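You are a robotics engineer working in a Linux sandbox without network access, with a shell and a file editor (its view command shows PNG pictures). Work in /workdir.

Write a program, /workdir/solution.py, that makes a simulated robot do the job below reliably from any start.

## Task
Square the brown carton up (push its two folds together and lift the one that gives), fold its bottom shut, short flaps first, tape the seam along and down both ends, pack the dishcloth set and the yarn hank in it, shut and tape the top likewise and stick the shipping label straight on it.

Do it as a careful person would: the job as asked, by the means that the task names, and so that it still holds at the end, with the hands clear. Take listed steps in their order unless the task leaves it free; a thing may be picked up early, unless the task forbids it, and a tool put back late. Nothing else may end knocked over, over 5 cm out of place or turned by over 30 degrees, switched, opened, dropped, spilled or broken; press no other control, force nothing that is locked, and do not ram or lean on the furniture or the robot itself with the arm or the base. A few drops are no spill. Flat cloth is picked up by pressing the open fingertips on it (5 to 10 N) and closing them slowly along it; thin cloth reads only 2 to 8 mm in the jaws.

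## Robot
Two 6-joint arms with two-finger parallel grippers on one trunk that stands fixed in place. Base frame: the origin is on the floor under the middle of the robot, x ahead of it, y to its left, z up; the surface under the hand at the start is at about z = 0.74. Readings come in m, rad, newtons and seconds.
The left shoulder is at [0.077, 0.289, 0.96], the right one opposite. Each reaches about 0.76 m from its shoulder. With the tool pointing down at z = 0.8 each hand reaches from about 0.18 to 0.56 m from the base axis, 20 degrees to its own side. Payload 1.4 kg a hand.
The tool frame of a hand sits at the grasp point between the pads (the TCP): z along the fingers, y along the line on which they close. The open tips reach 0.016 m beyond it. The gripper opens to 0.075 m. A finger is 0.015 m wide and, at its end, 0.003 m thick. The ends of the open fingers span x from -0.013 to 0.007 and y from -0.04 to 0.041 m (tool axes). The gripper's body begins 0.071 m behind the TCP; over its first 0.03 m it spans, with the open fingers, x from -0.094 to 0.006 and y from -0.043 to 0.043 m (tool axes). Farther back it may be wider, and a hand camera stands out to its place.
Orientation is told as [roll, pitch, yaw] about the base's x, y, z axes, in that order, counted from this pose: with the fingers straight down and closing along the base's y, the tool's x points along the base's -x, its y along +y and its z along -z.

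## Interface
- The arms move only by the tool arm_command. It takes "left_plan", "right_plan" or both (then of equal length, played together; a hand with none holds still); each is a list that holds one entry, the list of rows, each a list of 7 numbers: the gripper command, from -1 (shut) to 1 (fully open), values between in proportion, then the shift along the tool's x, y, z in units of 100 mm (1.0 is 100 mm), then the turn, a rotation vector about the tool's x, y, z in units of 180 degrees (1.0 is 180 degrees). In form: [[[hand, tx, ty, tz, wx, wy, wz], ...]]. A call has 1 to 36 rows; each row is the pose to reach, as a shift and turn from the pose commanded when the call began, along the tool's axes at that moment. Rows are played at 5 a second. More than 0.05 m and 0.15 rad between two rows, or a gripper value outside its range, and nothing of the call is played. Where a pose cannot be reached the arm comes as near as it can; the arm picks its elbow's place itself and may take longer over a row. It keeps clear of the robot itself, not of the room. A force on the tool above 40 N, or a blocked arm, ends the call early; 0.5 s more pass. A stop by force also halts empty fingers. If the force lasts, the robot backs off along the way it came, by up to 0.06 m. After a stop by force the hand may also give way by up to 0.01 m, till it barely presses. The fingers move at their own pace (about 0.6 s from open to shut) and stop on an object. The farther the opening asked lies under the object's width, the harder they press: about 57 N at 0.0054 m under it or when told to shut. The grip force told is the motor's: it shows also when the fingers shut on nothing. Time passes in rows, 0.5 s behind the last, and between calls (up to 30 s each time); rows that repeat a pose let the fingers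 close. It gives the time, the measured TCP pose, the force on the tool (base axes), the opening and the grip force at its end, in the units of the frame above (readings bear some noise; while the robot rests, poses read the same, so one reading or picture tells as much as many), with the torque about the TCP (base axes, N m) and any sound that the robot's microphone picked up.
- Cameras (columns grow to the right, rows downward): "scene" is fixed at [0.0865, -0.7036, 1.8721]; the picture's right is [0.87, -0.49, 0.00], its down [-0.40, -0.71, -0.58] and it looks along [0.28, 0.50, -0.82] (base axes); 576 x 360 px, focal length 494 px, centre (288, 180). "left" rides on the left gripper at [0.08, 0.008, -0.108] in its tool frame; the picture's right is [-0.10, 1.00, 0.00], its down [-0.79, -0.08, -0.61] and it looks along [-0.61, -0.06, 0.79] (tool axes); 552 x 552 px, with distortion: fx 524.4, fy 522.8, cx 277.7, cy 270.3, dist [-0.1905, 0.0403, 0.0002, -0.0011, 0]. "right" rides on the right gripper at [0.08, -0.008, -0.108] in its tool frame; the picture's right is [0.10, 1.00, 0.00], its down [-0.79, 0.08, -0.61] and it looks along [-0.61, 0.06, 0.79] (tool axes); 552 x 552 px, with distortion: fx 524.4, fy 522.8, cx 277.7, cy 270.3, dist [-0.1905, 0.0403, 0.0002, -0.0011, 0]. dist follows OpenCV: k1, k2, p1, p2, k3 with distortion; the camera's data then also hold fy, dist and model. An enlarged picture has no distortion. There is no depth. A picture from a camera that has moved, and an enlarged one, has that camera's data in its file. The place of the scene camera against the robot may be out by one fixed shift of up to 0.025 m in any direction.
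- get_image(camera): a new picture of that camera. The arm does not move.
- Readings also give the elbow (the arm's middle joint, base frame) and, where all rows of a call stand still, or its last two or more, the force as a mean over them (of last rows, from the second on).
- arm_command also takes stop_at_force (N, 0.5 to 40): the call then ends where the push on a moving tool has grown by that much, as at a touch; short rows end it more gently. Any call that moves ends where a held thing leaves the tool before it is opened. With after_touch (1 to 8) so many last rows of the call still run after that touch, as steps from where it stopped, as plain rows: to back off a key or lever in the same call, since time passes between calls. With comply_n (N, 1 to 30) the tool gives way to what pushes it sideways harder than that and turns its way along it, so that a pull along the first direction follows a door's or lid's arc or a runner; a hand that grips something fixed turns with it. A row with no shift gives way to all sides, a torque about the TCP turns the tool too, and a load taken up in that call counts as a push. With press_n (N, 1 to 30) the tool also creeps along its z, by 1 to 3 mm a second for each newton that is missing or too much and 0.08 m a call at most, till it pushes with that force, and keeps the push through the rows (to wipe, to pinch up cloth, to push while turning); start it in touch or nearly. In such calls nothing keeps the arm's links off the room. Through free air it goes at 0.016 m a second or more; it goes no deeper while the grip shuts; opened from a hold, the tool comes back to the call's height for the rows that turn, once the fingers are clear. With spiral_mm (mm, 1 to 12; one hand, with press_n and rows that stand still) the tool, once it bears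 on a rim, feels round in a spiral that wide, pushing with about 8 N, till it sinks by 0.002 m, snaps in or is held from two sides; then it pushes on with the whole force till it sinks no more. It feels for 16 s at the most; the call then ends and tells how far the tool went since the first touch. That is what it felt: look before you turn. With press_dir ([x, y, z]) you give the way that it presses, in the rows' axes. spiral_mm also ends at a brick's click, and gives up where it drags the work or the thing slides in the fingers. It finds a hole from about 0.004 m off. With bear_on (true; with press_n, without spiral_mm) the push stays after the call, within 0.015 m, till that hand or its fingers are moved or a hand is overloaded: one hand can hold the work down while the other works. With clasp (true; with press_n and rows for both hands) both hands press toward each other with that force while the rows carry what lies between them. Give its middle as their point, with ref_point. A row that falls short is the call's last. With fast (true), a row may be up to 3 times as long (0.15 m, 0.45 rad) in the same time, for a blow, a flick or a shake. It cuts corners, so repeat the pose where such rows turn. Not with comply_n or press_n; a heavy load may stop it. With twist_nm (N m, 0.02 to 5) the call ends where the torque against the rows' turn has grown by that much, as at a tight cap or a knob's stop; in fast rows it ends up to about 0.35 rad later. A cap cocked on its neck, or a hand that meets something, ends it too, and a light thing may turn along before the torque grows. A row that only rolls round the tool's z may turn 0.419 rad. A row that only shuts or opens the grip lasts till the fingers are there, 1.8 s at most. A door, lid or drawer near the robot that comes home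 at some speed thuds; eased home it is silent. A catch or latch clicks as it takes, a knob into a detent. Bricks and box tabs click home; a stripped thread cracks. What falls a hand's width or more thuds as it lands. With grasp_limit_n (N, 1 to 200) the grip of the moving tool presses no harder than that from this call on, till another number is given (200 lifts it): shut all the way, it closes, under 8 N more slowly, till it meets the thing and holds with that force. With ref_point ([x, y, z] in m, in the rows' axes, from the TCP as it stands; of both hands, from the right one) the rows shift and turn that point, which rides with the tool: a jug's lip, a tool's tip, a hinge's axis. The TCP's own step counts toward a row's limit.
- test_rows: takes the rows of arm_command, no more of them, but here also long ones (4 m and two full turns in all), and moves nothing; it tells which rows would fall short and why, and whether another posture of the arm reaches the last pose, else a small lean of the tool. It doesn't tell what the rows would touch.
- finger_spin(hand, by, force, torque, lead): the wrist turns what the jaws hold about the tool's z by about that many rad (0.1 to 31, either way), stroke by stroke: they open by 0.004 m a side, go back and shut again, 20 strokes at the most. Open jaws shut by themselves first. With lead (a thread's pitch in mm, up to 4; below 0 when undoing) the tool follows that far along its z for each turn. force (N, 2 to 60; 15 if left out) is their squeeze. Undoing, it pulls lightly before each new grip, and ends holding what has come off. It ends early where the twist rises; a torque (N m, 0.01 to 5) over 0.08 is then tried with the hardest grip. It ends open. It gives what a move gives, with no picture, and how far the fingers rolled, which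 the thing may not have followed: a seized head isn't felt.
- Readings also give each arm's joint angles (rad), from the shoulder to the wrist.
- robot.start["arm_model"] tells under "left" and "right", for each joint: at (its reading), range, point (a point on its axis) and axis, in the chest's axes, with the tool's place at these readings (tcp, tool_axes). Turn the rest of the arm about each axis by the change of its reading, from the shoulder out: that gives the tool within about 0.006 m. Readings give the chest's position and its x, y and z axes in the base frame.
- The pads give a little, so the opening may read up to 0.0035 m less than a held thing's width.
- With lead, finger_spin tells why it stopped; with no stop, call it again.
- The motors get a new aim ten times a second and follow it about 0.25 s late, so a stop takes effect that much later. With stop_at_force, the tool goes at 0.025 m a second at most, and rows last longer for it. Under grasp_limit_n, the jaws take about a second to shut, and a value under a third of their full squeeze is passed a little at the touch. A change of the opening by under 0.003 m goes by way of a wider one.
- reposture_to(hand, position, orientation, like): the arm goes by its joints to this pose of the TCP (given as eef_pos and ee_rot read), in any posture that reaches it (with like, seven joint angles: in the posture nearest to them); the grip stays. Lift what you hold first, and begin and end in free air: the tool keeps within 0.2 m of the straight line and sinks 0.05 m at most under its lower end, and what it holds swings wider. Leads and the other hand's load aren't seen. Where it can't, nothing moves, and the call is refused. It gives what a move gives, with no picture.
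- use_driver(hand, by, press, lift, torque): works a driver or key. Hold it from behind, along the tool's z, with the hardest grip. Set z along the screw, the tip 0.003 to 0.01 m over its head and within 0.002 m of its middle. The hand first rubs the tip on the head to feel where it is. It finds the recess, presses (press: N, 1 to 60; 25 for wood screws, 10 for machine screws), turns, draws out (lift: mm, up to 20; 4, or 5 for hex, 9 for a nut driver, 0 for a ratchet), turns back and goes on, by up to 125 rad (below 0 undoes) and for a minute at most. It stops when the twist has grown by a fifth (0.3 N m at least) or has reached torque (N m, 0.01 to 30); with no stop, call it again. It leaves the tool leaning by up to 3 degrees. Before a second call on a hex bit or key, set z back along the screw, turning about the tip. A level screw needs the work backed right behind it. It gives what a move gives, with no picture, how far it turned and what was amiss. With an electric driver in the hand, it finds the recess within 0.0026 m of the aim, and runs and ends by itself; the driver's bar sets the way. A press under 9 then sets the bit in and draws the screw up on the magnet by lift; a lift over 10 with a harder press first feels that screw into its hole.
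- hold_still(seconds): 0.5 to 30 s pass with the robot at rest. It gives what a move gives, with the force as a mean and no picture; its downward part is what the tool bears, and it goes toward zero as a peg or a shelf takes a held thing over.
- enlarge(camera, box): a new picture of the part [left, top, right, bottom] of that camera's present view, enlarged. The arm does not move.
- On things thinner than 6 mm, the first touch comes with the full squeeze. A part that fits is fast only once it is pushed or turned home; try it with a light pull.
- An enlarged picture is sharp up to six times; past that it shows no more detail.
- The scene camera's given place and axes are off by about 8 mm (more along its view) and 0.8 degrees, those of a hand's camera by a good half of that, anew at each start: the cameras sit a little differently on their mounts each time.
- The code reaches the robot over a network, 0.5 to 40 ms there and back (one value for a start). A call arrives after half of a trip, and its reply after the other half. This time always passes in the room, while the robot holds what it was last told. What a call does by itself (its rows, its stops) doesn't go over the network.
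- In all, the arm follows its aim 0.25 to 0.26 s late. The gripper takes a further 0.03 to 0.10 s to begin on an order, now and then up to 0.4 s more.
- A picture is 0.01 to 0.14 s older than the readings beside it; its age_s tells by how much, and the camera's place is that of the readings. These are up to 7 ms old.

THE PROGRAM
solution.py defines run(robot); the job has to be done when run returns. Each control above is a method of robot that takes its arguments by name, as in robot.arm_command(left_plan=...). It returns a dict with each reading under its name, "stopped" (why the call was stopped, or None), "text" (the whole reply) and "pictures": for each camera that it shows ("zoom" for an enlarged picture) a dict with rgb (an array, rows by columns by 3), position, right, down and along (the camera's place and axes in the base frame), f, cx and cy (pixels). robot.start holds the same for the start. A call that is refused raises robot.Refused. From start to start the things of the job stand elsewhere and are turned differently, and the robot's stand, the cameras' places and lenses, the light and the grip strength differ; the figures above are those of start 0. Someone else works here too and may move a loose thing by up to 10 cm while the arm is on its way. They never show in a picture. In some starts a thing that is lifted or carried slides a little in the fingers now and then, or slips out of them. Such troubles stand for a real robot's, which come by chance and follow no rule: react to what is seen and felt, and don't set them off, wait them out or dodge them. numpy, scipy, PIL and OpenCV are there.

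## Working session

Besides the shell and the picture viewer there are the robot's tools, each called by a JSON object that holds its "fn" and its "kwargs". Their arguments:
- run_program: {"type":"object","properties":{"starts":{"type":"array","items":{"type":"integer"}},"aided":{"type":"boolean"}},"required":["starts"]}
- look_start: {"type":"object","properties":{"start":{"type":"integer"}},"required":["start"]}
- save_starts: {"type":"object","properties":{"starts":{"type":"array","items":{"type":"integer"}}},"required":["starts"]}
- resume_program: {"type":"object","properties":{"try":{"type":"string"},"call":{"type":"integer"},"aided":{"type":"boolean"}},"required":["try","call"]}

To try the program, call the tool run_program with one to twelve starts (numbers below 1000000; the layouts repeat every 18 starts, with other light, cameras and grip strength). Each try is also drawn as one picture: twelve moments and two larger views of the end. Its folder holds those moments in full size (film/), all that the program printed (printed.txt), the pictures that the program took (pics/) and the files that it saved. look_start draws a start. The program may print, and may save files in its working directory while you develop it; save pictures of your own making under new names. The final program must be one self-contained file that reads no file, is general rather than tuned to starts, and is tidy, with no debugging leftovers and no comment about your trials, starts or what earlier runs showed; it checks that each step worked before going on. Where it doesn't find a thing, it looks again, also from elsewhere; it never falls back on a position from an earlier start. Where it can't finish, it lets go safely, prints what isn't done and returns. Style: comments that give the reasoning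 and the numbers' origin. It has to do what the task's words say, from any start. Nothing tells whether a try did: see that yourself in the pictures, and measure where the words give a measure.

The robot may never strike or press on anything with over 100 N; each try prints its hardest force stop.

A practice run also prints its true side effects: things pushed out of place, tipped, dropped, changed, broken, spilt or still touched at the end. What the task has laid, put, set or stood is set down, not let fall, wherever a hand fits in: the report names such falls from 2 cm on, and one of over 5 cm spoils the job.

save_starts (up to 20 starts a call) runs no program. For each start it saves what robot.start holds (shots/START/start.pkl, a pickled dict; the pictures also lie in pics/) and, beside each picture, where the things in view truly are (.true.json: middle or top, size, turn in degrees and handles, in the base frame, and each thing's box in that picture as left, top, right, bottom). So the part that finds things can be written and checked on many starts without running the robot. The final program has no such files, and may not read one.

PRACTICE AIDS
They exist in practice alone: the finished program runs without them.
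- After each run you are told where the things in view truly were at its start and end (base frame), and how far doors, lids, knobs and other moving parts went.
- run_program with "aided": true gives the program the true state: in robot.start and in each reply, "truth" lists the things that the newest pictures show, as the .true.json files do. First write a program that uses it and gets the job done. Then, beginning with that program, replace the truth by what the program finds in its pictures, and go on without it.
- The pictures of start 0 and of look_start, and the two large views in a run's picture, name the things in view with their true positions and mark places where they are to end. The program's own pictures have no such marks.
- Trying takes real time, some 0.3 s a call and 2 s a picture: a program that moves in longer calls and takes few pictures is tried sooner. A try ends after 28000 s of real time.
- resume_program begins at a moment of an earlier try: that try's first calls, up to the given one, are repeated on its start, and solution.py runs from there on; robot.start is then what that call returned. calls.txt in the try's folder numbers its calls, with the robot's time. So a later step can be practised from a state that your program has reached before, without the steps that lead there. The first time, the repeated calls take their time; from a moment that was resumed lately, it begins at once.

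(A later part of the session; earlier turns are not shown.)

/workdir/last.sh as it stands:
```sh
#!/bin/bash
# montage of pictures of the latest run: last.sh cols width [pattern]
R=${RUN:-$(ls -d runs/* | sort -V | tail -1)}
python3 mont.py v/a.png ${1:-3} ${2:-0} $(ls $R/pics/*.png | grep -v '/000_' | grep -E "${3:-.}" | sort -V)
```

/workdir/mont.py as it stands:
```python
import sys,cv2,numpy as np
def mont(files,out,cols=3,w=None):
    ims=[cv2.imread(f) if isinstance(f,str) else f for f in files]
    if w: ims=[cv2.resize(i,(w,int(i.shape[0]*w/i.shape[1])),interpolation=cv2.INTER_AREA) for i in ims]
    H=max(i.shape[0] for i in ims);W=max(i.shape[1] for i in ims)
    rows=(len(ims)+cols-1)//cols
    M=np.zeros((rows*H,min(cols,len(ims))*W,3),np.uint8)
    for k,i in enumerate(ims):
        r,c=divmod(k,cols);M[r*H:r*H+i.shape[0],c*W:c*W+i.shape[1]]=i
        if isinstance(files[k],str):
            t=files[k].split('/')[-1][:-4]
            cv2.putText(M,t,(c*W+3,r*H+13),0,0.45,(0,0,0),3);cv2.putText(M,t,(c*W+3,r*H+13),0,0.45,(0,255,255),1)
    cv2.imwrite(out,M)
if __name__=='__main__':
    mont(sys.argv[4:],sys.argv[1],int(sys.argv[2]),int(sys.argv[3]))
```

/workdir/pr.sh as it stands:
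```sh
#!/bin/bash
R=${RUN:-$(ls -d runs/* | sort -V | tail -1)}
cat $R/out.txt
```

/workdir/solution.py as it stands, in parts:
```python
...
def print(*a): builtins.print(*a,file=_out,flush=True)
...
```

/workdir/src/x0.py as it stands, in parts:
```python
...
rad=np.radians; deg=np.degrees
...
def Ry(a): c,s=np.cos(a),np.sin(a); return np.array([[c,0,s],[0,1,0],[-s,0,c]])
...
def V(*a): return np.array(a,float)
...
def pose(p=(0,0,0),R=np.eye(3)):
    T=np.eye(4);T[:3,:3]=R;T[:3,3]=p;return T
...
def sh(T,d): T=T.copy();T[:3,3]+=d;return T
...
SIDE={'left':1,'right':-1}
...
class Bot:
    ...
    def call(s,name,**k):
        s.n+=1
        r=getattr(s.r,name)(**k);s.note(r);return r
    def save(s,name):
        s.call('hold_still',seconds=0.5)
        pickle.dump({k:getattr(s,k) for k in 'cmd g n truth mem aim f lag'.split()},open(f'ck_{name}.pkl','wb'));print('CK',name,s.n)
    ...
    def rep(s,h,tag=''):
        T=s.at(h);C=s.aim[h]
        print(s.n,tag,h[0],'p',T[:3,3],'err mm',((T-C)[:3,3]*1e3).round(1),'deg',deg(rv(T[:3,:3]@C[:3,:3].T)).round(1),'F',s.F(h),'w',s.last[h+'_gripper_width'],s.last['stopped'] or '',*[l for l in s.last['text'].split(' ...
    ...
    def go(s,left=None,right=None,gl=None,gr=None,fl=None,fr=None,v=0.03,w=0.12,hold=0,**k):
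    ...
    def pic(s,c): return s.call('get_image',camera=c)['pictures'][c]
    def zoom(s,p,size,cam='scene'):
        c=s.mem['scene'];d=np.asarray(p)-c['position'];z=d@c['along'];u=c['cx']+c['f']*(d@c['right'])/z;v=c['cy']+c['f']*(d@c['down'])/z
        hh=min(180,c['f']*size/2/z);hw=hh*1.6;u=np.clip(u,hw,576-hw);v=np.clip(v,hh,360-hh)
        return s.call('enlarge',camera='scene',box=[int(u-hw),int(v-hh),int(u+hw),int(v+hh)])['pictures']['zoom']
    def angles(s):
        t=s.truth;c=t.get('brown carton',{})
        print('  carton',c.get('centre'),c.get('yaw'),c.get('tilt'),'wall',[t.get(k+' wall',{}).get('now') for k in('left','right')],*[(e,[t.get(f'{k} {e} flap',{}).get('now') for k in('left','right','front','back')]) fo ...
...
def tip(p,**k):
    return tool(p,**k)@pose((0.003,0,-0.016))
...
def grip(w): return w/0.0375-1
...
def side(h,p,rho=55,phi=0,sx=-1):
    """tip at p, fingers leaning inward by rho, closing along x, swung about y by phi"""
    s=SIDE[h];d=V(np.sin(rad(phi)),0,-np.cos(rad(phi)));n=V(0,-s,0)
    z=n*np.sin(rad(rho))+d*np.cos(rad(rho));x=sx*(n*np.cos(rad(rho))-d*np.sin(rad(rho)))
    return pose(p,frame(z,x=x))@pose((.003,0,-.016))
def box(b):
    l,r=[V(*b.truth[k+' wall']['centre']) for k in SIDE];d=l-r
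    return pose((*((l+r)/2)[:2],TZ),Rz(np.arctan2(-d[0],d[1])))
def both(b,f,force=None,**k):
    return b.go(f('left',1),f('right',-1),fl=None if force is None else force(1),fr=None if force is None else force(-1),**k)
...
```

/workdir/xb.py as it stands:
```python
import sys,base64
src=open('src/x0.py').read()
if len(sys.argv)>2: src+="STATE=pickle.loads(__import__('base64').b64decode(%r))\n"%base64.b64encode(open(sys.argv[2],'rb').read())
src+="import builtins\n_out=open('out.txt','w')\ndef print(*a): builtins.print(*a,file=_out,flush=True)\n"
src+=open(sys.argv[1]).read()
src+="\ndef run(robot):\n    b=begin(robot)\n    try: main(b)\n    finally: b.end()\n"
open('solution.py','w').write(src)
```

```bash
cd /workdir && ./pr.sh | cut -c1-200; ./last.sh 3 400
```

```text
left (np.float64(0.4270869633670086), 55, 39, 1)
right (np.float64(0.21565852528851792), 55, 63, 1)
WARN unreachable left [-0.5914  1.2072  0.7358  1.6843  0.606  -0.017 ] -0.1482608776649661
42  l p [0.4702 0.3529 0.8217] err mm [-0.3  4.1 -4.1] deg [ 0.3 -0.5  0.6] F [ 1.8 10.5  0.3] w 0.0604 
42  r p [0.4751 0.0945 0.824 ] err mm [ 4.3 -5.5  1.9] deg [ 0.3 -0.2 -1.2] F [ -0.6 -10.7   1.6] w 0.0597 
  carton [0.485, 0.227, 0.742] -88.0 0 wall [87.9, 87.9] ('bottom', [0.0, -0.0, 0.9, 0.0]) ('top', [1.2, -0.0, 0.2, -0.8])
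43  l p [0.4336 0.1784 0.8411] err mm [ 0.9  4.  -4.7] deg [0.9 0.2 1.2] F [ 0.9  8.  -1.5] w 0.0604 
43  r p [ 0.4299 -0.0794  0.8302] err mm [  0.3  -5.  -11.9] deg [-1.6  1.7 -2. ] F [ 1.8 -6.4 -2.5] w 0.0597 
  carton [0.443, 0.051, 0.753] -90.0 3 wall [92.4, 92.4] ('bottom', [0.0, -0.0, 0.9, 0.0]) ('top', [1.2, -0.0, 0.3, -0.8])
  carton [0.449, 0.052, 0.742] -89.0 0 wall [88.5, 88.4] ('bottom', [0.0, -0.0, 0.9, 0.0]) ('top', [1.2, -0.0, 1.3, -0.8])
  carton [0.449, 0.052, 0.742] -89.0 0 wall [88.4, 88.4] ('bottom', [0.0, -0.0, 0.9, 0.0]) ('top', [1.2, -0.0, 1.3, -0.8])
left (np.float64(0.23783076488961008), 55, 69, 1)
right (np.float64(0.23819214652558562), 55, 63, 1)
48  l p [0.4361 0.1793 0.8195] err mm [ 0.1  4.6 -1.5] deg [0.2 0.  0.6] F [-0.2  9.4  2.1] w 0.0601 
48  r p [ 0.4406 -0.0784  0.8235] err mm [ 0.8 -4.4  1.4] deg [ 0.3 -0.4 -0.3] F [ -0.8 -10.2   3. ] w 0.0597 
  carton [0.453, 0.052, 0.742] -90.0 0 wall [89.4, 89.4] ('bottom', [0.0, -0.0, 0.9, 0.0]) ('top', [1.2, -0.0, 1.3, -0.8])
49  l p [0.4062 0.1683 0.8938] err mm [ 2.   3.9 -2.6] deg [ 1.4 -1.7 -0.2] F [-0.5  9.1 -0.1] w 0.0601 
49  r p [ 0.3991 -0.0886  0.8856] err mm [ -6.2  -4.2 -10.3] deg [-2.9 -0.3  1.4] F [-3.5 -7.6 -0.7] w 0.0597 
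  carton [0.324, 0.044, 0.874] -95.0 90 wall [93.5, 93.5] ('bottom', [0.0, -0.0, 0.9, 0.0]) ('top', [1.2, -0.0, 1.3, -0.8])
  carton [0.326, 0.042, 0.866] -95.0 90 wall [94.5, 94.5] ('bottom', [0.0, -0.0, 0.9, 0.0]) ('top', [1.2, -0.0, 0.3, 0.7])
  carton [0.326, 0.042, 0.866] -95.0 90 wall [94.4, 94.4] ('bottom', [0.0, -0.0, 0.9, 0.0]) ('top', [1.2, -0.0, 0.2, 0.9])
  carton [0.326, 0.042, 0.866] -95.0 90 wall [94.4, 94.4] ('bottom', [0.0, -0.0, 0.9, 0.0]) ('top', [1.2, -0.0, 0.2, 0.9])
CK inv 58
[[ 0.9971  0.076   0.      0.4035]
 [-0.076   0.9971  0.      0.0415]
 [ 0.      0.      1.      0.74  ]
 [ 0.      0.      0.      1.    ]]
60 20 l p [0.4119 0.1578 0.9755] err mm [ 0.2  9.  -0.9] deg [1.5 0.3 0.7] F [3.6 3.1 2.2] w 0.0604 
  carton [0.326, 0.049, 0.866] -95.0 90 wall [89.7, 89.7] ('bottom', [12.2, 11.5, 0.9, 0.0]) ('top', [1.2, -0.0, 0.2, 0.9])
61 45 l p [0.4099 0.1376 0.967 ] err mm [-0.3  8.8  3.4] deg [ 1.4 -0.3  0.9] F [1.9 3.9 3.6] w 0.0604 
  carton [0.326, 0.049, 0.866] -95.0 90 wall [89.7, 89.7] ('bottom', [35.0, 36.6, 0.9, 0.0]) ('top', [1.2, -0.0, 0.2, 0.9])
62 70 l p [0.4085 0.1224 0.9512] err mm [-0.7  6.4  7.7] deg [ 0.5 -0.3  1. ] F [0.  4.  4.1] w 0.0604 
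  carton [0.326, 0.049, 0.866] -95.0 90 wall [89.7, 89.7] ('bottom', [61.7, 64.6, 0.9, 0.0]) ('top', [1.2, -0.0, 0.2, 0.9])
63 90 l p [0.4091 0.1169 0.9335] err mm [0.2 4.2 8.8] deg [ 0.3 -0.4  0.8] F [-0.6  2.3  4.8] w 0.0604 
  carton [0.328, 0.049, 0.866] -95.0 90 wall [89.7, 89.7] ('bottom', [88.3, 89.7, 0.9, 0.0]) ('top', [1.2, -0.0, -0.7, 1.7])
64 110 l p [0.41   0.1107 0.916 ] err mm [ 0.8 -5.3 10.1] deg [-2.3 -0.6 -0. ] F [-1.8 -1.4  3.6] w 0.0604 
  carton [0.328, 0.049, 0.866] -95.0 90 wall [89.7, 89.7] ('bottom', [107.8, 102.0, 0.9, 0.0]) ('top', [1.2, -0.0, -0.7, 1.7])
65 125 l p [0.4093 0.1148 0.9031] err mm [-0.4 -7.8 10. ] deg [-2.4 -0.3 -0.6] F [-0.1 -1.8  2.3] w 0.0604 
  carton [0.327, 0.049, 0.866] -95.0 90 wall [89.7, 89.7] ('bottom', [121.8, 115.2, 0.9, 0.0]) ('top', [1.2, -0.0, -0.6, 1.7])
  carton [0.327, 0.049, 0.866] -95.0 90 wall [89.7, 89.7] ('bottom', [122.1, 115.7, 0.9, 0.0]) ('top', [1.2, -0.0, -0.6, 1.7])
  carton [0.327, 0.049, 0.866] -95.0 90 wall [89.7, 89.7] ('bottom', [69.7, 65.8, 0.9, 0.0]) ('top', [1.2, -0.0, -0.2, 1.2])
  carton [0.327, 0.049, 0.866] -95.0 90 wall [89.7, 89.7] ('bottom', [69.7, 65.8, 0.9, 0.0]) ('top', [1.2, -0.0, -0.2, 1.2])
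CK sh 69
```

View /workdir/v/a.png

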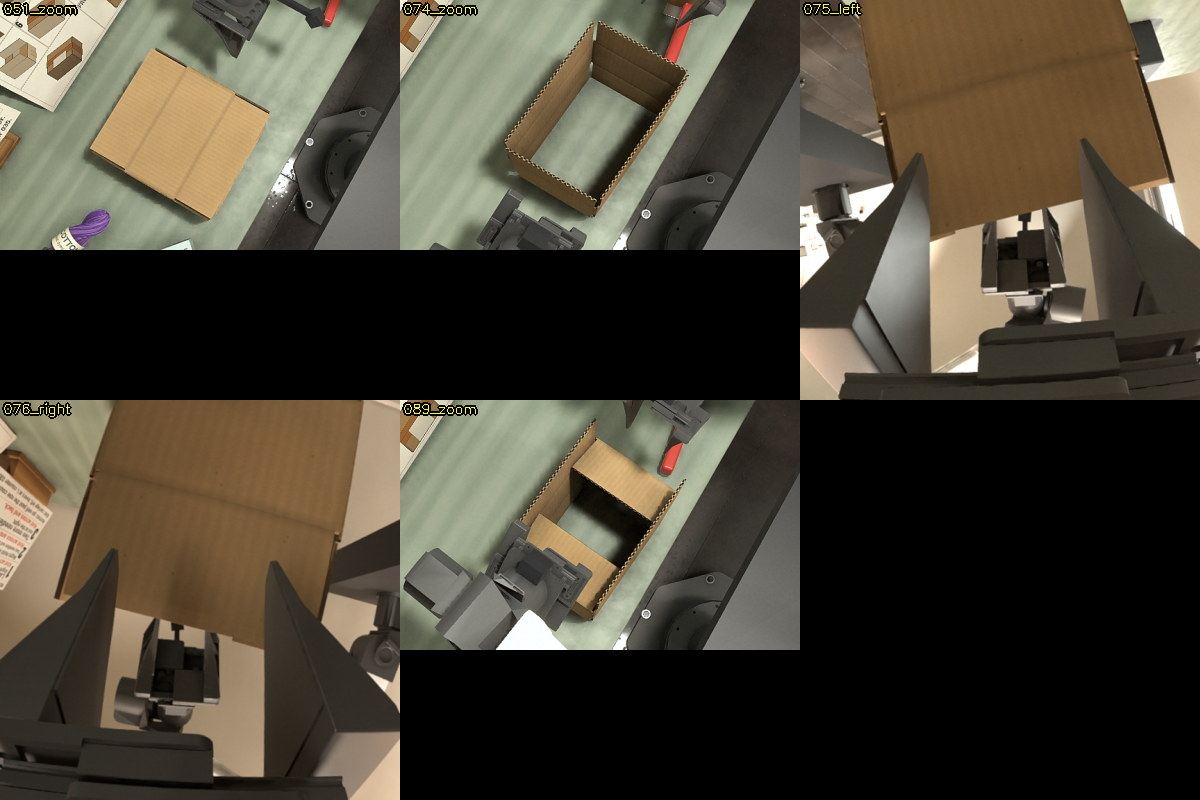

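```bash
cd /workdir
cat > exp/e10.py <<'E'
def main(b):
    b.zoom((.4,.04,.85),0.5)
    C=box(b);print(C);H=.18
    def long(h,s,a,r=.058,up=0): a=rad(a);return C@side(h,(s*(.0765-r*np.sin(a)+.005*np.cos(a)),s*.025,H-.003+up+r*np.cos(a)+.003*np.sin(a)),50,-15+20*min(1,max(0,a)) if s>0 else 30)
    both(b,lambda h,s:[sh(b.aim[h],V(0,0,.02)),long(h,s,-30,up=.045)],gl=-1,gr=-1)
    both(b,lambda h,s:long(h,s,-25),v=.015);b.angles()
    for a in (0,25,50,70,85,95):
        both(b,lambda h,s:long(h,s,a),v=.008);b.rep('left',a);b.rep('right',a);b.angles()
    b.go(fl=(0,0,-5),fr=(0,0,-5));b.angles()
    b.call('hold_still',seconds=8);b.angles()
    b.zoom((.4,.04,.85),0.4)
    b.save('lo')
    both(b,lambda h,s:[long(h,s,a) for a in(70,40,20)]+[long(h,s,10,up=.04)],v=.015);b.angles()
    b.zoom((.4,.04,.85),0.4);b.angles()
    b.go(right=sh(b.aim['right'],V(0,-.15,0)))
    L=lambda z:C@side('left',(0,.07,H+z),45,10)
    b.go(left=L(.08),gl=1)
    b.go(left=L(0),v=.008,fl=(0,0,-10),hold=2);b.rep('left');b.angles()
    b.zoom((.4,.04,.85),0.4);b.angles();b.pic('left')
    b.save('held')
E
python3 xb.py exp/e10.py runs/022_start4/ck_sh.pkl
```

```text
(no output)
```

{"fn": "resume_program", "kwargs": {"try": "022_start4", "call": 69, "aided": true}}

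```text
start 4: the program ran to its end; ended at 143 s after 21 calls; force stops 0; side effects: parcel left bottom is still touched; picture: runs/023_start4/film.png
truly, at the start (base frame, m): brown carton middle [0.463, 0.165, 0.742], turned -90.0 degrees; dishcloth set middle [0.412, 0.483, 0.765], turned -130.0 degrees; brown carton inside top [0.418, 0.165, 0.818], turned -90.0 degrees; yarn hank middle [0.565, 0.487, 0.766], turned -111.0 degrees; shipping label middle [0.588, -0.26, 0.815], turned -90.0 degrees; brown carton back bottom flap middle [0.374, 0.015, 0.751], turned to 0.0 degrees (shut 90.0, open 0.0); brown carton left bottom flap middle [0.378, 0.2, 0.748], turned to 0.0 degrees (shut 90.0, open 0.0); brown carton front bottom flap middle [0.374, 0.165, 0.742], turned to 0.0 degrees (shut 90.0, open 0.0); brown carton left wall middle [0.463, 0.2, 0.748], turned to 2.0 degrees (shut 90.0, open 0.0); brown carton back wall middle [0.463, 0.015, 0.751], turned to 178.0 degrees (shut 90.0, open 0.0); brown carton left top flap middle [0.548, 0.2, 0.748], turned to 0.0 degrees (shut 90.0, open 0.0); brown carton front top flap middle [0.552, 0.165, 0.742], turned to 0.0 degrees (shut 90.0, open 0.0); brown carton back top flap middle [0.552, 0.015, 0.751], turned to 0.0 degrees (shut 90.0, open 0.0); red tape gun middle [0.397, -0.284, 0.769], turned -80.0 degrees
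truly, at the end (base frame, m): brown carton middle [0.301, 0.094, 0.866], turned -96.0 degrees; dishcloth set middle [0.412, 0.483, 0.765], turned -130.0 degrees; brown carton inside top [0.378, 0.086, 0.911], turned -96.0 degrees; yarn hank middle [0.576, 0.522, 0.766], turned -112.0 degrees; shipping label middle [0.588, -0.26, 0.815], turned -90.0 degrees; brown carton left bottom flap middle [0.384, 0.161, 0.893], turned to 121.2 degrees (shut 90.0, open 0.0); brown carton left wall middle [0.389, 0.193, 0.866], turned to 87.1 degrees (shut 90.0, open 0.0); brown carton back wall middle [0.453, 0.07, 0.866], turned to 92.9 degrees (shut 90.0, open 0.0); brown carton back bottom flap middle [0.454, 0.07, 0.955], turned to -1.4 degrees (shut 90.0, open 0.0); brown carton front bottom flap middle [0.302, 0.094, 0.955], turned to 1.2 degrees (shut 90.0, open 0.0); brown carton right bottom flap middle [0.371, 0.005, 0.929], turned to 65.3 degrees (shut 90.0, open 0.0); brown carton back top flap middle [0.453, 0.07, 0.778], turned to 0.9 degrees (shut 90.0, open 0.0); brown carton front top flap middle [0.301, 0.094, 0.778], turned to 0.2 degrees (shut 90.0, open 0.0); brown carton right wall middle [0.365, -0.029, 0.866], turned to 87.1 degrees (shut 90.0, open 0.0); brown carton right top flap middle [0.365, -0.029, 0.782], turned to -0.0 degrees (shut 90.0, open 0.0); red tape gun middle [0.397, -0.284, 0.769], turned -80.0 degrees
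truly, parts that move: brown carton back bottom flap turns from 90 (shut) to 0 (open) degrees: 0 at the start, -1.4 to 7.2 on the way, -1.4 at the end; brown carton left bottom flap turns from 90 (shut) to 0 (open) degrees: 0 at the start, 0 to 122.1 on the way, 121.2 at the end; brown carton front bottom flap turns from 90 (shut) to 0 (open) degrees: 0 at the start, 0 to 5.9 on the way, 1.2 at the end; brown carton left wall turns from 90 (shut) to 0 (open) degrees: 2 at the start, 2 to 94.5 on the way, 87.1 at the end; brown carton back wall turns from 90 (shut) to 0 (open) degrees: 178 at the start, 85.5 to 178 on the way, 92.9 at the end; brown carton left top flap turns from 90 (shut) to 0 (open) degrees: 0 at the start, 0 to 1.2 on the way, 1.1 at the end; brown carton front top flap turns from 90 (shut) to 0 (open) degrees: 0 at the start, -11 to 1.3 on the way, 0.2 at the end; brown carton back top flap turns from 90 (shut) to 0 (open) degrees: 0 at the start, -0.8 to 11.6 on the way, 0.9 at the end
```

```bash
cd /workdir && ./pr.sh | cut -c1-200; ./last.sh 3 400
```

```text
[[ 0.9964  0.0849  0.      0.4035]
 [-0.0849  0.9964  0.      0.0425]
 [ 0.      0.      1.      0.74  ]
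 [ 0.      0.      0.      1.    ]]
WARN unreachable left [ 0.2572  1.0818  0.2402  1.8721  0.671  -1.3014] -0.5464245070475782
WARN unreachable left [ 0.2586  1.1465  0.2402  1.8057  0.6709 -1.2991] -0.32014642353255574
  carton [0.327, 0.049, 0.866] -95.0 90 wall [89.7, 89.7] ('bottom', [69.7, 65.8, 0.9, 0.0]) ('top', [1.2, -0.0, -0.2, 1.2])
WARN unreachable left [ 0.267   1.1158  0.2402  1.8257  0.6705 -1.2855] -0.28973248759972625
73 0 l p [0.5383 0.0602 0.9691] err mm [ 48.2 -14.2 -13.6] deg [ -4.2 -14.8   0.2] F [-0.3  0.4 -0.7] w 0.0 
73 0 r p [0.3146 0.0103 0.9791] err mm [-0.4 -0.4 -2.8] deg [-0.3  0.2 -0. ] F [-0.7 -0.4 -0.2] w 0.0 
  carton [0.327, 0.049, 0.866] -95.0 90 wall [89.7, 89.7] ('bottom', [69.7, 65.8, 0.9, 0.0]) ('top', [1.2, -0.0, -0.2, 1.2])
WARN unreachable left [ 0.2715  1.0708  0.3054  1.7624  0.6774 -1.2782] -0.22641133209288578
74 25 l p [0.4796 0.0796 0.9796] err mm [15.6  2.9  0.8] deg [-0.  -4.3  0.3] F [6.  1.3 3.7] w 0.0 
74 25 r p [0.3276 0.0109 0.9728] err mm [-12.3   2.3  -5. ] deg [0.1 2.1 1.7] F [-3.9 -1.3  0.9] w 0.0 
  carton [0.328, 0.041, 0.866] -85.0 90 wall [89.4, 89.4] ('bottom', [69.7, 65.9, 5.8, 5.2]) ('top', [1.2, -0.0, -0.1, 1.2])
75 50 l p [0.4803 0.0858 0.9825] err mm [38.7  7.2 17.9] deg [ -0.3 -10.3   1.7] F [8.5 0.8 5.1] w 0.0 
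75 50 r p [0.3353 0.0125 0.9529] err mm [-25.7   5.7 -10.6] deg [-0.1  5.1  3.7] F [-6.9 -1.5  1. ] w 0.0 
  carton [0.336, 0.032, 0.866] -79.0 90 wall [90.1, 90.1] ('bottom', [69.7, 66.0, 5.9, 7.0]) ('top', [1.2, -0.0, -0.3, 0.6])
76 70 l p [0.483  0.0857 0.9842] err mm [53.2  6.1 36.6] deg [ -1.3 -15.1   2.2] F [7.8 2.8 8. ] w 0.0 
76 70 r p [0.3352 0.015  0.9335] err mm [-37.4   9.2 -13.1] deg [0.5 7.1 5.8] F [-8.4 -0.9  3.2] w 0.0 
  carton [0.338, 0.032, 0.866] -79.0 90 wall [90.1, 90.1] ('bottom', [69.7, 66.0, 2.1, 7.1]) ('top', [1.2, -0.0, -1.6, 1.8])
77 85 l p [0.4896 0.0866 0.9849] err mm [64.4  6.6 51.9] deg [ -1.8 -18.6   2.7] F [9.6 4.8 9.4] w 0.0 
77 85 r p [0.3417 0.0189 0.9293] err mm [-35.4  13.5  -2.7] deg [1.9 6.5 6.5] F [-10.2  -3.8   7.2] w 0.0 
  carton [0.344, 0.033, 0.866] -79.0 90 wall [90.1, 90.1] ('bottom', [69.7, 66.0, 1.7, 7.1]) ('top', [1.2, -0.0, -6.3, 6.5])
78 95 l p [0.4955 0.0875 0.9837] err mm [71.1  7.4 60.8] deg [ -1.9 -20.6   3.1] F [ 6.7  5.8 12.6] w 0.0 
78 95 r p [0.3457 0.0229 0.9278] err mm [-32.3  17.6   5.9] deg [3.4 5.1 6.7] F [-9.8 -2.8  8.2] w 0.0 
  carton [0.35, 0.034, 0.866] -79.0 90 wall [90.1, 90.1] ('bottom', [69.7, 66.1, 1.7, 7.1]) ('top', [1.2, -0.0, -10.0, 10.5])
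  carton [0.351, 0.035, 0.865] -79.0 90 wall [90.1, 90.1] ('bottom', [69.7, 66.1, 1.6, 7.1]) ('top', [1.2, -0.0, -11.0, 11.5])
  carton [0.351, 0.035, 0.865] -79.0 90 wall [90.1, 90.1] ('bottom', [69.9, 66.5, 1.6, 7.2]) ('top', [1.2, -0.0, -11.0, 11.5])
CK lo 82
WARN unreachable left [ 0.2743  1.025   0.2402  1.8476  0.6817 -1.2738] -0.31160959029243984
  carton [0.339, 0.012, 0.866] -71.0 90 wall [87.8, 87.8] ('bottom', [69.5, 65.6, 1.4, 1.5]) ('top', [1.2, -0.0, 0.0, 0.4])
  carton [0.339, 0.012, 0.866] -71.0 90 wall [87.8, 87.8] ('bottom', [69.5, 65.6, 1.4, 1.5]) ('top', [1.2, -0.0, 0.0, 0.4])
87  l p [0.394  0.1391 0.9006] err mm [-15.   13.3 -28.5] deg [3.3 5.3 1.8] F [-2.5 -0.8  1.5] w 0.0749 
  carton [0.301, 0.094, 0.866] -96.0 90 wall [87.1, 87.1] ('bottom', [119.7, 65.3, 1.2, -1.4]) ('top', [1.1, -0.0, 0.2, 0.9])
  carton [0.301, 0.094, 0.866] -96.0 90 wall [87.1, 87.1] ('bottom', [119.7, 65.3, 1.2, -1.4]) ('top', [1.1, -0.0, 0.2, 0.9])
CK held 90
```

View /workdir/v/a.png

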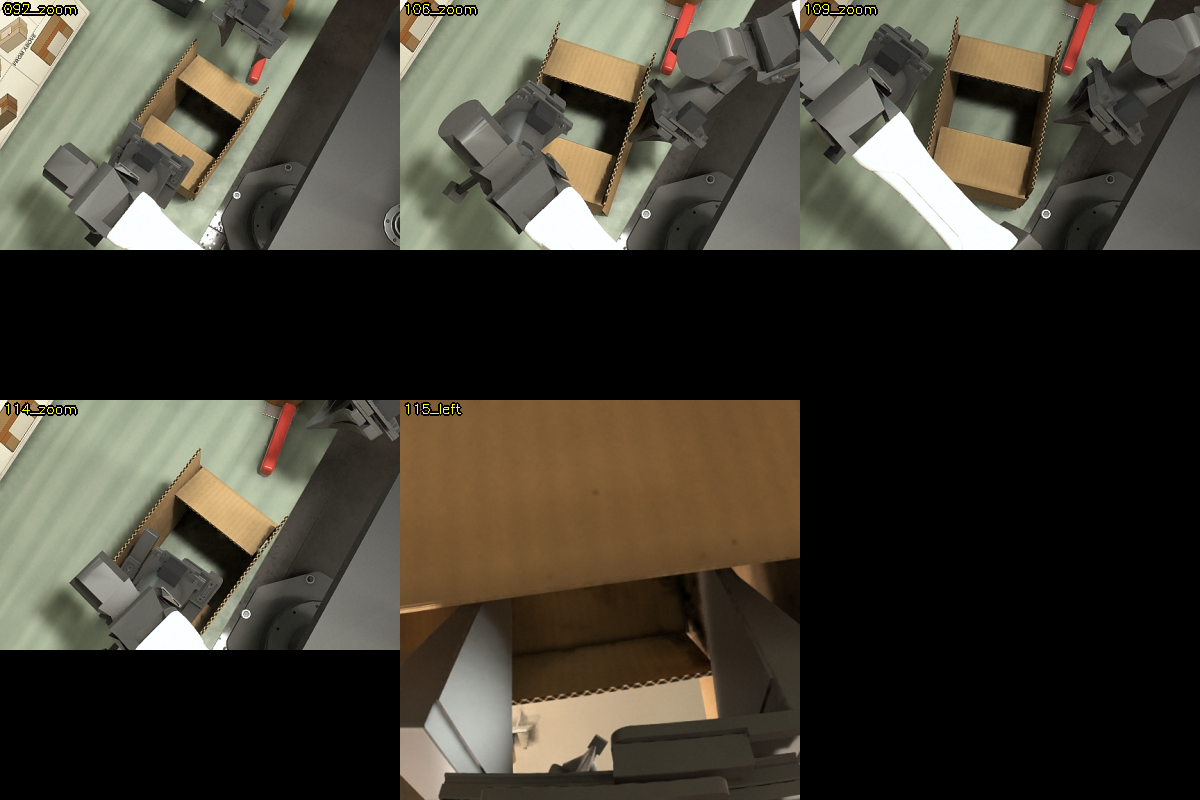

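```bash
cd /workdir && cat > exp/e11.py <<'E'
def main(b):
    b.zoom((.4,.04,.85),0.5)
    C=box(b)
    def short(h,s,a,r=.05): a=rad(a);return C@side(h,(0,s*(.112-r*np.sin(a)+.002*np.cos(a)),.1725+.002*np.sin(a)+r*np.cos(a)),28)
    fl=lambda:[b.truth[k+' bottom flap']['now'] for k in SIDE]
    for t in (0.5,3,10,30,30):
        A=lambda s:128 if s>0 else 160
        both(b,lambda h,s:[short(h,s,a) for a in np.linspace(50,A(s),6)],v=.012)
        b.call('hold_still',seconds=t);print(t,fl());b.rep('left');b.rep('right')
        both(b,lambda h,s:[short(h,s,a) for a in np.linspace(A(s),50,6)],v=.012);print('  ->',fl())
    b.save('sh2')
    for i in range(3): b.call('hold_still',seconds=5);print('  ->',fl())
    b.angles()
E
python3 xb.py exp/e11.py runs/022_start4/ck_sh.pkl
```

```text
(no output)
```

{"fn": "resume_program", "kwargs": {"try": "022_start4", "call": 69, "aided": true}}

```text
start 4: the program ran to its end; ended at 234 s after 20 calls; force stops 0; side effects: none; picture: runs/024_start4/film.png
truly, at the start (base frame, m): brown carton middle [0.463, 0.165, 0.742], turned -90.0 degrees; dishcloth set middle [0.412, 0.483, 0.765], turned -130.0 degrees; brown carton inside top [0.418, 0.165, 0.818], turned -90.0 degrees; yarn hank middle [0.565, 0.487, 0.766], turned -111.0 degrees; shipping label middle [0.588, -0.26, 0.815], turned -90.0 degrees; brown carton back bottom flap middle [0.374, 0.015, 0.751], turned to 0.0 degrees (shut 90.0, open 0.0); brown carton left bottom flap middle [0.378, 0.2, 0.748], turned to 0.0 degrees (shut 90.0, open 0.0); brown carton front bottom flap middle [0.374, 0.165, 0.742], turned to 0.0 degrees (shut 90.0, open 0.0); brown carton left wall middle [0.463, 0.2, 0.748], turned to 2.0 degrees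 (shut 90.0, open 0.0); brown carton back wall middle [0.463, 0.015, 0.751], turned to 178.0 degrees (shut 90.0, open 0.0); brown carton left top flap middle [0.548, 0.2, 0.748], turned to 0.0 degrees (shut 90.0, open 0.0); brown carton front top flap middle [0.552, 0.165, 0.742], turned to 0.0 degrees (shut 90.0, open 0.0); brown carton back top flap middle [0.552, 0.015, 0.751], turned to 0.0 degrees (shut 90.0, open 0.0); red tape gun middle [0.397, -0.284, 0.769], turned -80.0 degrees
truly, at the end (base frame, m): brown carton middle [0.324, 0.046, 0.866], turned -95.0 degrees; dishcloth set middle [0.412, 0.483, 0.765], turned -130.0 degrees; brown carton inside top [0.401, 0.04, 0.911], turned -95.0 degrees; yarn hank middle [0.576, 0.522, 0.766], turned -112.0 degrees; shipping label middle [0.588, -0.26, 0.815], turned -90.0 degrees; brown carton left bottom flap middle [0.407, 0.113, 0.92], turned to 80.1 degrees (shut 90.0, open 0.0); brown carton right bottom flap middle [0.395, -0.034, 0.913], turned to 91.0 degrees (shut 90.0, open 0.0); brown carton left wall middle [0.411, 0.15, 0.866], turned to 89.4 degrees (shut 90.0, open 0.0); brown carton right wall middle [0.391, -0.072, 0.866], turned to 89.4 degrees (shut 90.0, open 0.0); brown carton back bottom flap middle [0.477, 0.032, 0.955], turned to 0.0 degrees (shut 90.0, open 0.0); brown carton front bottom flap middle [0.325, 0.046, 0.955], turned to 0.8 degrees (shut 90.0, open 0.0); brown carton back wall middle [0.477, 0.032, 0.866], turned to 90.6 degrees (shut 90.0, open 0.0); brown carton left top flap middle [0.41, 0.15, 0.782], turned to 1.1 degrees (shut 90.0, open 0.0); brown carton back top flap middle [0.477, 0.032, 0.778], turned to 1.0 degrees (shut 90.0, open 0.0); brown carton front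 top flap middle [0.324, 0.046, 0.778], turned to 0.1 degrees (shut 90.0, open 0.0); red tape gun middle [0.397, -0.284, 0.769], turned -80.0 degrees
truly, parts that move: brown carton back bottom flap turns from 90 (shut) to 0 (open) degrees: 0 at the start, 0 to 0 on the way, 0 at the end; brown carton left bottom flap turns from 90 (shut) to 0 (open) degrees: 0 at the start, 0 to 132.7 on the way, 80.1 at the end; brown carton front bottom flap turns from 90 (shut) to 0 (open) degrees: 0 at the start, 0 to 0.9 on the way, 0.8 at the end; brown carton left wall turns from 90 (shut) to 0 (open) degrees: 2 at the start, 2 to 89.7 on the way, 89.4 at the end; brown carton back wall turns from 90 (shut) to 0 (open) degrees: 178 at the start, 90.3 to 178 on the way, 90.6 at the end; brown carton left top flap turns from 90 (shut) to 0 (open) degrees: 0 at the start, 0 to 1.2 on the way, 1.1 at the end; brown carton front top flap turns from 90 (shut) to 0 (open) degrees: 0 at the start, -0.2 to 0.1 on the way, 0.1 at the end; brown carton back top flap turns from 90 (shut) to 0 (open) degrees: 0 at the start, 0 to 1.2 on the way, 1 at the end
```

```bash
cd /workdir; ./pr.sh | cut -c1-200
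```

```text
0.5 [126.6, 147.5]
72  l p [0.4118 0.1154 0.9038] err mm [ 1.4 -8.3  7.8] deg [-2.  -0.5 -0.3] F [ 0.  -1.7  3.3] w 0.0604 
72  r p [ 0.4001 -0.0441  0.8879] err mm [ 5.4 16.2  9. ] deg [ 3.8 -1.4  0.8] F [1.9 4.1 0.6] w 0.0597 
  -> [73.2, 80.6]
3 [128.5, 149.4]
75  l p [0.4108 0.1153 0.9024] err mm [ 0.4 -8.4  6.4] deg [-1.8 -0.4 -0.3] F [ 0.2 -1.4  2.3] w 0.0604 
75  r p [ 0.3987 -0.0453  0.8868] err mm [ 4.  15.   7.9] deg [ 3.2 -1.2  0.7] F [1.6 3.5 0.7] w 0.0597 
  -> [76.5, 88.6]
10 [130.4, 149.5]
78  l p [0.4117 0.1159 0.9015] err mm [ 1.3 -7.8  5.5] deg [-1.8 -0.5 -0. ] F [-0.7 -1.4  2.3] w 0.0604 
78  r p [ 0.3987 -0.0465  0.8869] err mm [ 4.  13.8  8. ] deg [ 3.2 -1.4  0.6] F [1.3 3.6 0.7] w 0.0597 
  -> [78.6, 90.8]
30 [132.5, 149.5]
81  l p [0.4116 0.1173 0.9009] err mm [ 1.2 -6.4  4.9] deg [-2.  -0.4 -0.2] F [-0.2 -2.3  2.3] w 0.0604 
81  r p [ 0.3981 -0.0459  0.8851] err mm [ 3.4 14.4  6.2] deg [ 3.2 -1.4  0.6] F [1.5 3.5 0.5] w 0.0597 
  -> [80.0, 91.0]
30 [132.7, 149.3]
84  l p [0.4123 0.1165 0.9007] err mm [ 1.9 -7.2  4.7] deg [-1.8 -0.2 -0.1] F [ 0.1 -2.4  2.4] w 0.0604 
84  r p [ 0.3988 -0.0473  0.8856] err mm [ 4.1 13.   6.7] deg [ 3.4 -1.3  0.5] F [1.1 4.2 0. ] w 0.0597 
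  -> [80.1, 91.0]
CK sh2 86
  -> [80.1, 91.0]
  -> [80.1, 91.0]
  -> [80.1, 91.0]
  carton [0.324, 0.046, 0.866] -95.0 90 wall [89.4, 89.4] ('bottom', [80.1, 91.0, 0.8, 0.0]) ('top', [1.1, -0.0, 0.1, 1.0])
```

```bash
cd /workdir
cat > exp/e10.py <<'E'
def main(b):
    b.zoom((.4,.04,.85),0.5)
    C=box(b);print(C);H=.178
    A=lambda z,x=-.02:C@side('left',(x,-.06,H+z),45,5,1)
    def pinch(a,out=0): return C@pose((.0755,0,H),Ry(-rad(a)))@side('right',(0.001,-.08-out,.048),62,0,1)
    both(b,lambda h,s:[C@tip((0,s*.2,.25),pitch=25,roll=-45*s),C@side(h,(0,s*.18,.25),55,20,1)],gl=-1,gr=grip(.05))
    b.go([A(.08,0),A(.06)],[pinch(0,.07),pinch(0,.05)])
    b.go(A(-.008),pinch(0),v=.01,hold=1);b.rep('left');b.rep('right');b.angles()
    b.go(gr=-1,hold=3);b.rep('right');b.angles()
    b.zoom((.4,.04,.85),0.4)
    for a in (20,45):
        b.go(right=pinch(a),fr=(0,0,-3),v=.008);b.rep('right',a);b.angles()
    b.go(A(.04,-.025),pinch(62),fr=(0,0,-3),v=.012);b.angles()
    b.go(A(.09,-.025),pinch(82),fr=(0,0,-3),v=.012);b.rep('right');b.angles()
    def near(a,r=.058,up=0): a=rad(a);return C@tip((-(.0765-r*np.sin(a)+.005*np.cos(a)),.02,H+up+r*np.cos(a)+.003*np.sin(a)),pitch=35,roll=-20,yaw=-20)
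    b.go(left=[sh(near(-25,up=.05),V(0.02,.06,0)),near(-25,up=.05),near(-25)])
    b.zoom((.4,.04,.85),0.4)
    for a in (0,25,50,70,90):
        b.go(left=near(a),v=.008);b.rep('left',a);b.angles()
    b.go(fl=(0,0,-6),hold=10);b.angles()
    b.go(right=pinch(75),gr=grip(.015),hold=2);b.go(right=pinch(75,.07),v=.012);b.angles()
    b.go(left=[near(70),near(45),near(45,up=.04)],v=.015);b.angles()
    b.save('lo')
    L=lambda z:C@side('left',(0,.07,H+z),45,10)
    b.go(left=L(.08),gl=1)
    b.go(left=L(0),v=.008,fl=(0,0,-12),hold=2);b.rep('left');b.angles()
    b.zoom((.4,.04,.85),0.4);b.angles();b.pic('left')
    b.save('held')
E
python3 xb.py exp/e10.py runs/022_start4/ck_sh.pkl
```

```text
(no output)
```

{"fn": "resume_program", "kwargs": {"try": "022_start4", "call": 69, "aided": true}}

```text
start 4: the program ran to its end; ended at 156 s after 27 calls; force stops 0; side effects: parcel back bottom is still touched; picture: runs/025_start4/film.png
truly, at the start (base frame, m): brown carton middle [0.463, 0.165, 0.742], turned -90.0 degrees; dishcloth set middle [0.412, 0.483, 0.765], turned -130.0 degrees; brown carton inside top [0.418, 0.165, 0.818], turned -90.0 degrees; yarn hank middle [0.565, 0.487, 0.766], turned -111.0 degrees; shipping label middle [0.588, -0.26, 0.815], turned -90.0 degrees; brown carton back bottom flap middle [0.374, 0.015, 0.751], turned to 0.0 degrees (shut 90.0, open 0.0); brown carton left bottom flap middle [0.378, 0.2, 0.748], turned to 0.0 degrees (shut 90.0, open 0.0); brown carton front bottom flap middle [0.374, 0.165, 0.742], turned to 0.0 degrees (shut 90.0, open 0.0); brown carton left wall middle [0.463, 0.2, 0.748], turned to 2.0 degrees (shut 90.0, open 0.0); brown carton back wall middle [0.463, 0.015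, 0.751], turned to 178.0 degrees (shut 90.0, open 0.0); brown carton left top flap middle [0.548, 0.2, 0.748], turned to 0.0 degrees (shut 90.0, open 0.0); brown carton front top flap middle [0.552, 0.165, 0.742], turned to 0.0 degrees (shut 90.0, open 0.0); brown carton back top flap middle [0.552, 0.015, 0.751], turned to 0.0 degrees (shut 90.0, open 0.0); red tape gun middle [0.397, -0.284, 0.769], turned -80.0 degrees
truly, at the end (base frame, m): brown carton middle [0.396, 0.039, 0.867], turned -128.0 degrees; dishcloth set middle [0.412, 0.483, 0.765], turned -130.0 degrees; brown carton inside top [0.457, -0.008, 0.911], turned -128.0 degrees; yarn hank middle [0.576, 0.522, 0.766], turned -112.0 degrees; shipping label middle [0.588, -0.26, 0.815], turned -90.0 degrees; brown carton right bottom flap middle [0.411, -0.068, 0.914], turned to 88.2 degrees (shut 90.0, open 0.0); brown carton right wall middle [0.388, -0.098, 0.866], turned to 88.9 degrees (shut 90.0, open 0.0); brown carton back bottom flap middle [0.49, -0.037, 0.937], turned to 58.8 degrees (shut 90.0, open 0.0); brown carton front bottom flap middle [0.402, 0.034, 0.955], turned to 11.7 degrees (shut 90.0, open 0.0); brown carton back wall middle [0.516, -0.057, 0.867], turned to 91.1 degrees (shut 90.0, open 0.0); brown carton front top flap middle [0.396, 0.039, 0.778], turned to -0.4 degrees (shut 90.0, open 0.0); brown carton left bottom flap middle [0.5, 0.05, 0.915], turned to 87.0 degrees (shut 90.0, open 0.0); brown carton left wall middle [0.524, 0.079, 0.867], turned to 88.9 degrees (shut 90.0, open 0.0); brown carton left top flap middle [0.524, 0.079, 0.782], turned to 1.2 degrees (shut 90.0, open 0.0); brown carton back top flap middle [0.516, -0.057, 0.778], turned to 1.2 degrees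 (shut 90.0, open 0.0); red tape gun middle [0.397, -0.284, 0.769], turned -80.0 degrees
truly, parts that move: brown carton back bottom flap turns from 90 (shut) to 0 (open) degrees: 0 at the start, 0 to 79.7 on the way, 58.8 at the end; brown carton left bottom flap turns from 90 (shut) to 0 (open) degrees: 0 at the start, 0 to 106.6 on the way, 87 at the end; brown carton front bottom flap turns from 90 (shut) to 0 (open) degrees: 0 at the start, 0 to 27 on the way, 11.7 at the end; brown carton left wall turns from 90 (shut) to 0 (open) degrees: 2 at the start, 2 to 90.8 on the way, 88.9 at the end; brown carton back wall turns from 90 (shut) to 0 (open) degrees: 178 at the start, 89.2 to 178 on the way, 91.1 at the end; brown carton left top flap turns from 90 (shut) to 0 (open) degrees: 0 at the start, 0 to 1.2 on the way, 1.2 at the end; brown carton front top flap turns from 90 (shut) to 0 (open) degrees: 0 at the start, -0.4 to 1.5 on the way, -0.4 at the end; brown carton back top flap turns from 90 (shut) to 0 (open) degrees: 0 at the start, 0 to 5.6 on the way, 1.2 at the end
```

```bash
cd /workdir && ./pr.sh | cut -c1-200; ./last.sh 4 400
```

```text
[[ 0.9964  0.0849  0.      0.4035]
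 [-0.0849  0.9964  0.      0.0425]
 [ 0.      0.      1.      0.74  ]
 [ 0.      0.      0.      1.    ]]
WARN unreachable right [0.1906 0.4929 1.7752 0.4004 0.5555 2.113 ] -0.054013684874840706
73  l p [ 0.3791 -0.0083  0.9312] err mm [ 1.  -2.   7.8] deg [-0.4 -1.2 -0.2] F [-0.7  1.4  4.5] w 0.0 
73  r p [ 0.4682 -0.0558  0.9765] err mm [-3.7  0.6  0.3] deg [-0.4 -3.2  1.7] F [1.9 0.1 0.7] w 0.0498 
  carton [0.327, 0.049, 0.866] -95.0 90 wall [89.7, 89.7] ('bottom', [106.6, 94.4, 0.9, 0.0]) ('top', [1.2, -0.0, -0.2, 1.2])
WARN unreachable right [0.1906 0.4929 1.7752 0.4004 0.5555 2.113 ] -0.054013684874840706
74  r p [ 0.4687 -0.0562  0.9765] err mm [-3.2  0.2  0.3] deg [-0.4 -3.2  1.6] F [ 1.1 -0.8 -0.2] w 0.0026 
  carton [0.326, 0.049, 0.866] -95.0 90 wall [89.7, 89.7] ('bottom', [106.6, 94.2, 0.9, 3.7]) ('top', [1.2, -0.0, 0.3, 0.9])
WARN unreachable right [0.2065 0.4019 1.962  0.1137 0.6188 2.0738] -0.014841375342220964
76 20 r p [ 0.452  -0.0564  0.9719] err mm [ 0.  -1.7 -1.1] deg [-0.1  1.2 -0.5] F [ 1.9 -0.6  2.1] w 0.0026 
  carton [0.326, 0.049, 0.866] -96.0 90 wall [89.7, 89.7] ('bottom', [106.3, 93.5, 0.9, 18.0]) ('top', [1.2, -0.0, 1.0, 0.5])
77 45 r p [ 0.4302 -0.0543  0.9579] err mm [-0.4 -1.4 -1.9] deg [-0.1  1.5 -0.9] F [ 3.7 -0.1  3. ] w 0.0026 
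  carton [0.326, 0.049, 0.866] -96.0 90 wall [89.7, 89.7] ('bottom', [106.3, 93.2, 0.9, 42.5]) ('top', [1.2, -0.0, 1.1, 0.5])
WARN unreachable left [0.4586 0.2641 1.9107 0.5457 0.8817 2.0613] -0.0022574409469240386
  carton [0.329, 0.049, 0.868] -97.0 90 wall [90.3, 90.3] ('bottom', [87.9, 87.4, 0.1, 59.3]) ('top', [1.2, -0.0, 0.1, 1.4])
WARN unreachable left [0.4586 0.2141 1.7678 0.7387 0.8817 2.0613] -0.0022574409469240386
79  r p [ 0.4136 -0.052   0.9242] err mm [-0.  -0.6 -2.9] deg [ 0.   1.4 -1. ] F [ 1.8 -0.6  4.3] w 0.0026 
  carton [0.327, 0.05, 0.867] -96.0 90 wall [89.6, 89.6] ('bottom', [89.0, 89.1, 0.1, 79.7]) ('top', [1.2, -0.0, 1.2, 1.0])
82 0 l p [0.3122 0.0799 0.9828] err mm [-4.   0.9 -3.8] deg [ 0.1  1.3 -0.4] F [-3.2  1.2 -0.9] w 0.0 
  carton [0.326, 0.05, 0.867] -96.0 90 wall [89.6, 89.6] ('bottom', [89.0, 89.1, 2.2, 79.7]) ('top', [1.2, -0.0, 1.5, 1.0])
83 25 l p [0.3327 0.0785 0.9812] err mm [-8.4  1.6 -1.2] deg [ 0.1  1.6 -0.5] F [-3.5  1.   1. ] w 0.0 
  carton [0.333, 0.05, 0.867] -97.0 90 wall [89.6, 89.6] ('bottom', [89.0, 89.1, 12.0, 79.7]) ('top', [1.2, -0.0, 1.5, 2.0])
84 50 l p [0.3462 0.0746 0.972 ] err mm [-16.1  -0.4   3.8] deg [-0.8  3.  -1.2] F [-6.4  1.7  3. ] w 0.0 
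  carton [0.341, 0.05, 0.866] -99.0 90 wall [89.6, 89.6] ('bottom', [89.0, 89.1, 18.2, 79.6]) ('top', [1.2, -0.0, 1.5, 3.6])
85 70 l p [0.3503 0.0706 0.9557] err mm [-23.5  -3.5   4.4] deg [-1.5  4.5 -2.5] F [-5.9  1.6  7.9] w 0.0 
  carton [0.347, 0.051, 0.866] -101.0 90 wall [89.6, 89.6] ('bottom', [89.0, 89.1, 22.5, 79.6]) ('top', [1.2, -0.0, 1.5, 4.6])
86 90 l p [0.3527 0.0676 0.9398] err mm [-26.3  -6.    8.2] deg [-2.2  4.7 -3.1] F [-7.1  1.4  8.2] w 0.0 
  carton [0.355, 0.05, 0.866] -102.0 90 wall [89.6, 89.6] ('bottom', [89.0, 89.1, 24.6, 79.7]) ('top', [1.2, -0.0, 1.5, 5.5])
  carton [0.356, 0.05, 0.866] -102.0 90 wall [89.6, 89.6] ('bottom', [89.0, 89.1, 27.0, 79.7]) ('top', [1.2, -0.0, 1.5, 5.6])
  carton [0.395, 0.038, 0.867] -127.0 90 wall [88.9, 88.9] ('bottom', [87.1, 88.2, 11.7, 59.1]) ('top', [1.2, -0.0, 1.5, 1.4])
  carton [0.395, 0.038, 0.867] -127.0 90 wall [88.9, 88.9] ('bottom', [87.1, 88.2, 11.7, 59.0]) ('top', [1.2, -0.0, 1.5, 1.3])
CK lo 91
93  l p [0.3831 0.1436 0.8875] err mm [-25.9  17.8 -39.6] deg [5.6 7.6 1.1] F [ 0.5 -0.3  0.3] w 0.0746 
  carton [0.396, 0.039, 0.867] -128.0 90 wall [88.9, 88.9] ('bottom', [87.0, 88.2, 11.7, 58.8]) ('top', [1.2, -0.0, 1.5, 1.2])
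  carton [0.396, 0.039, 0.867] -128.0 90 wall [88.9, 88.9] ('bottom', [87.0, 88.2, 11.7, 58.8]) ('top', [1.2, -0.0, -0.4, 1.2])
CK held 96
```

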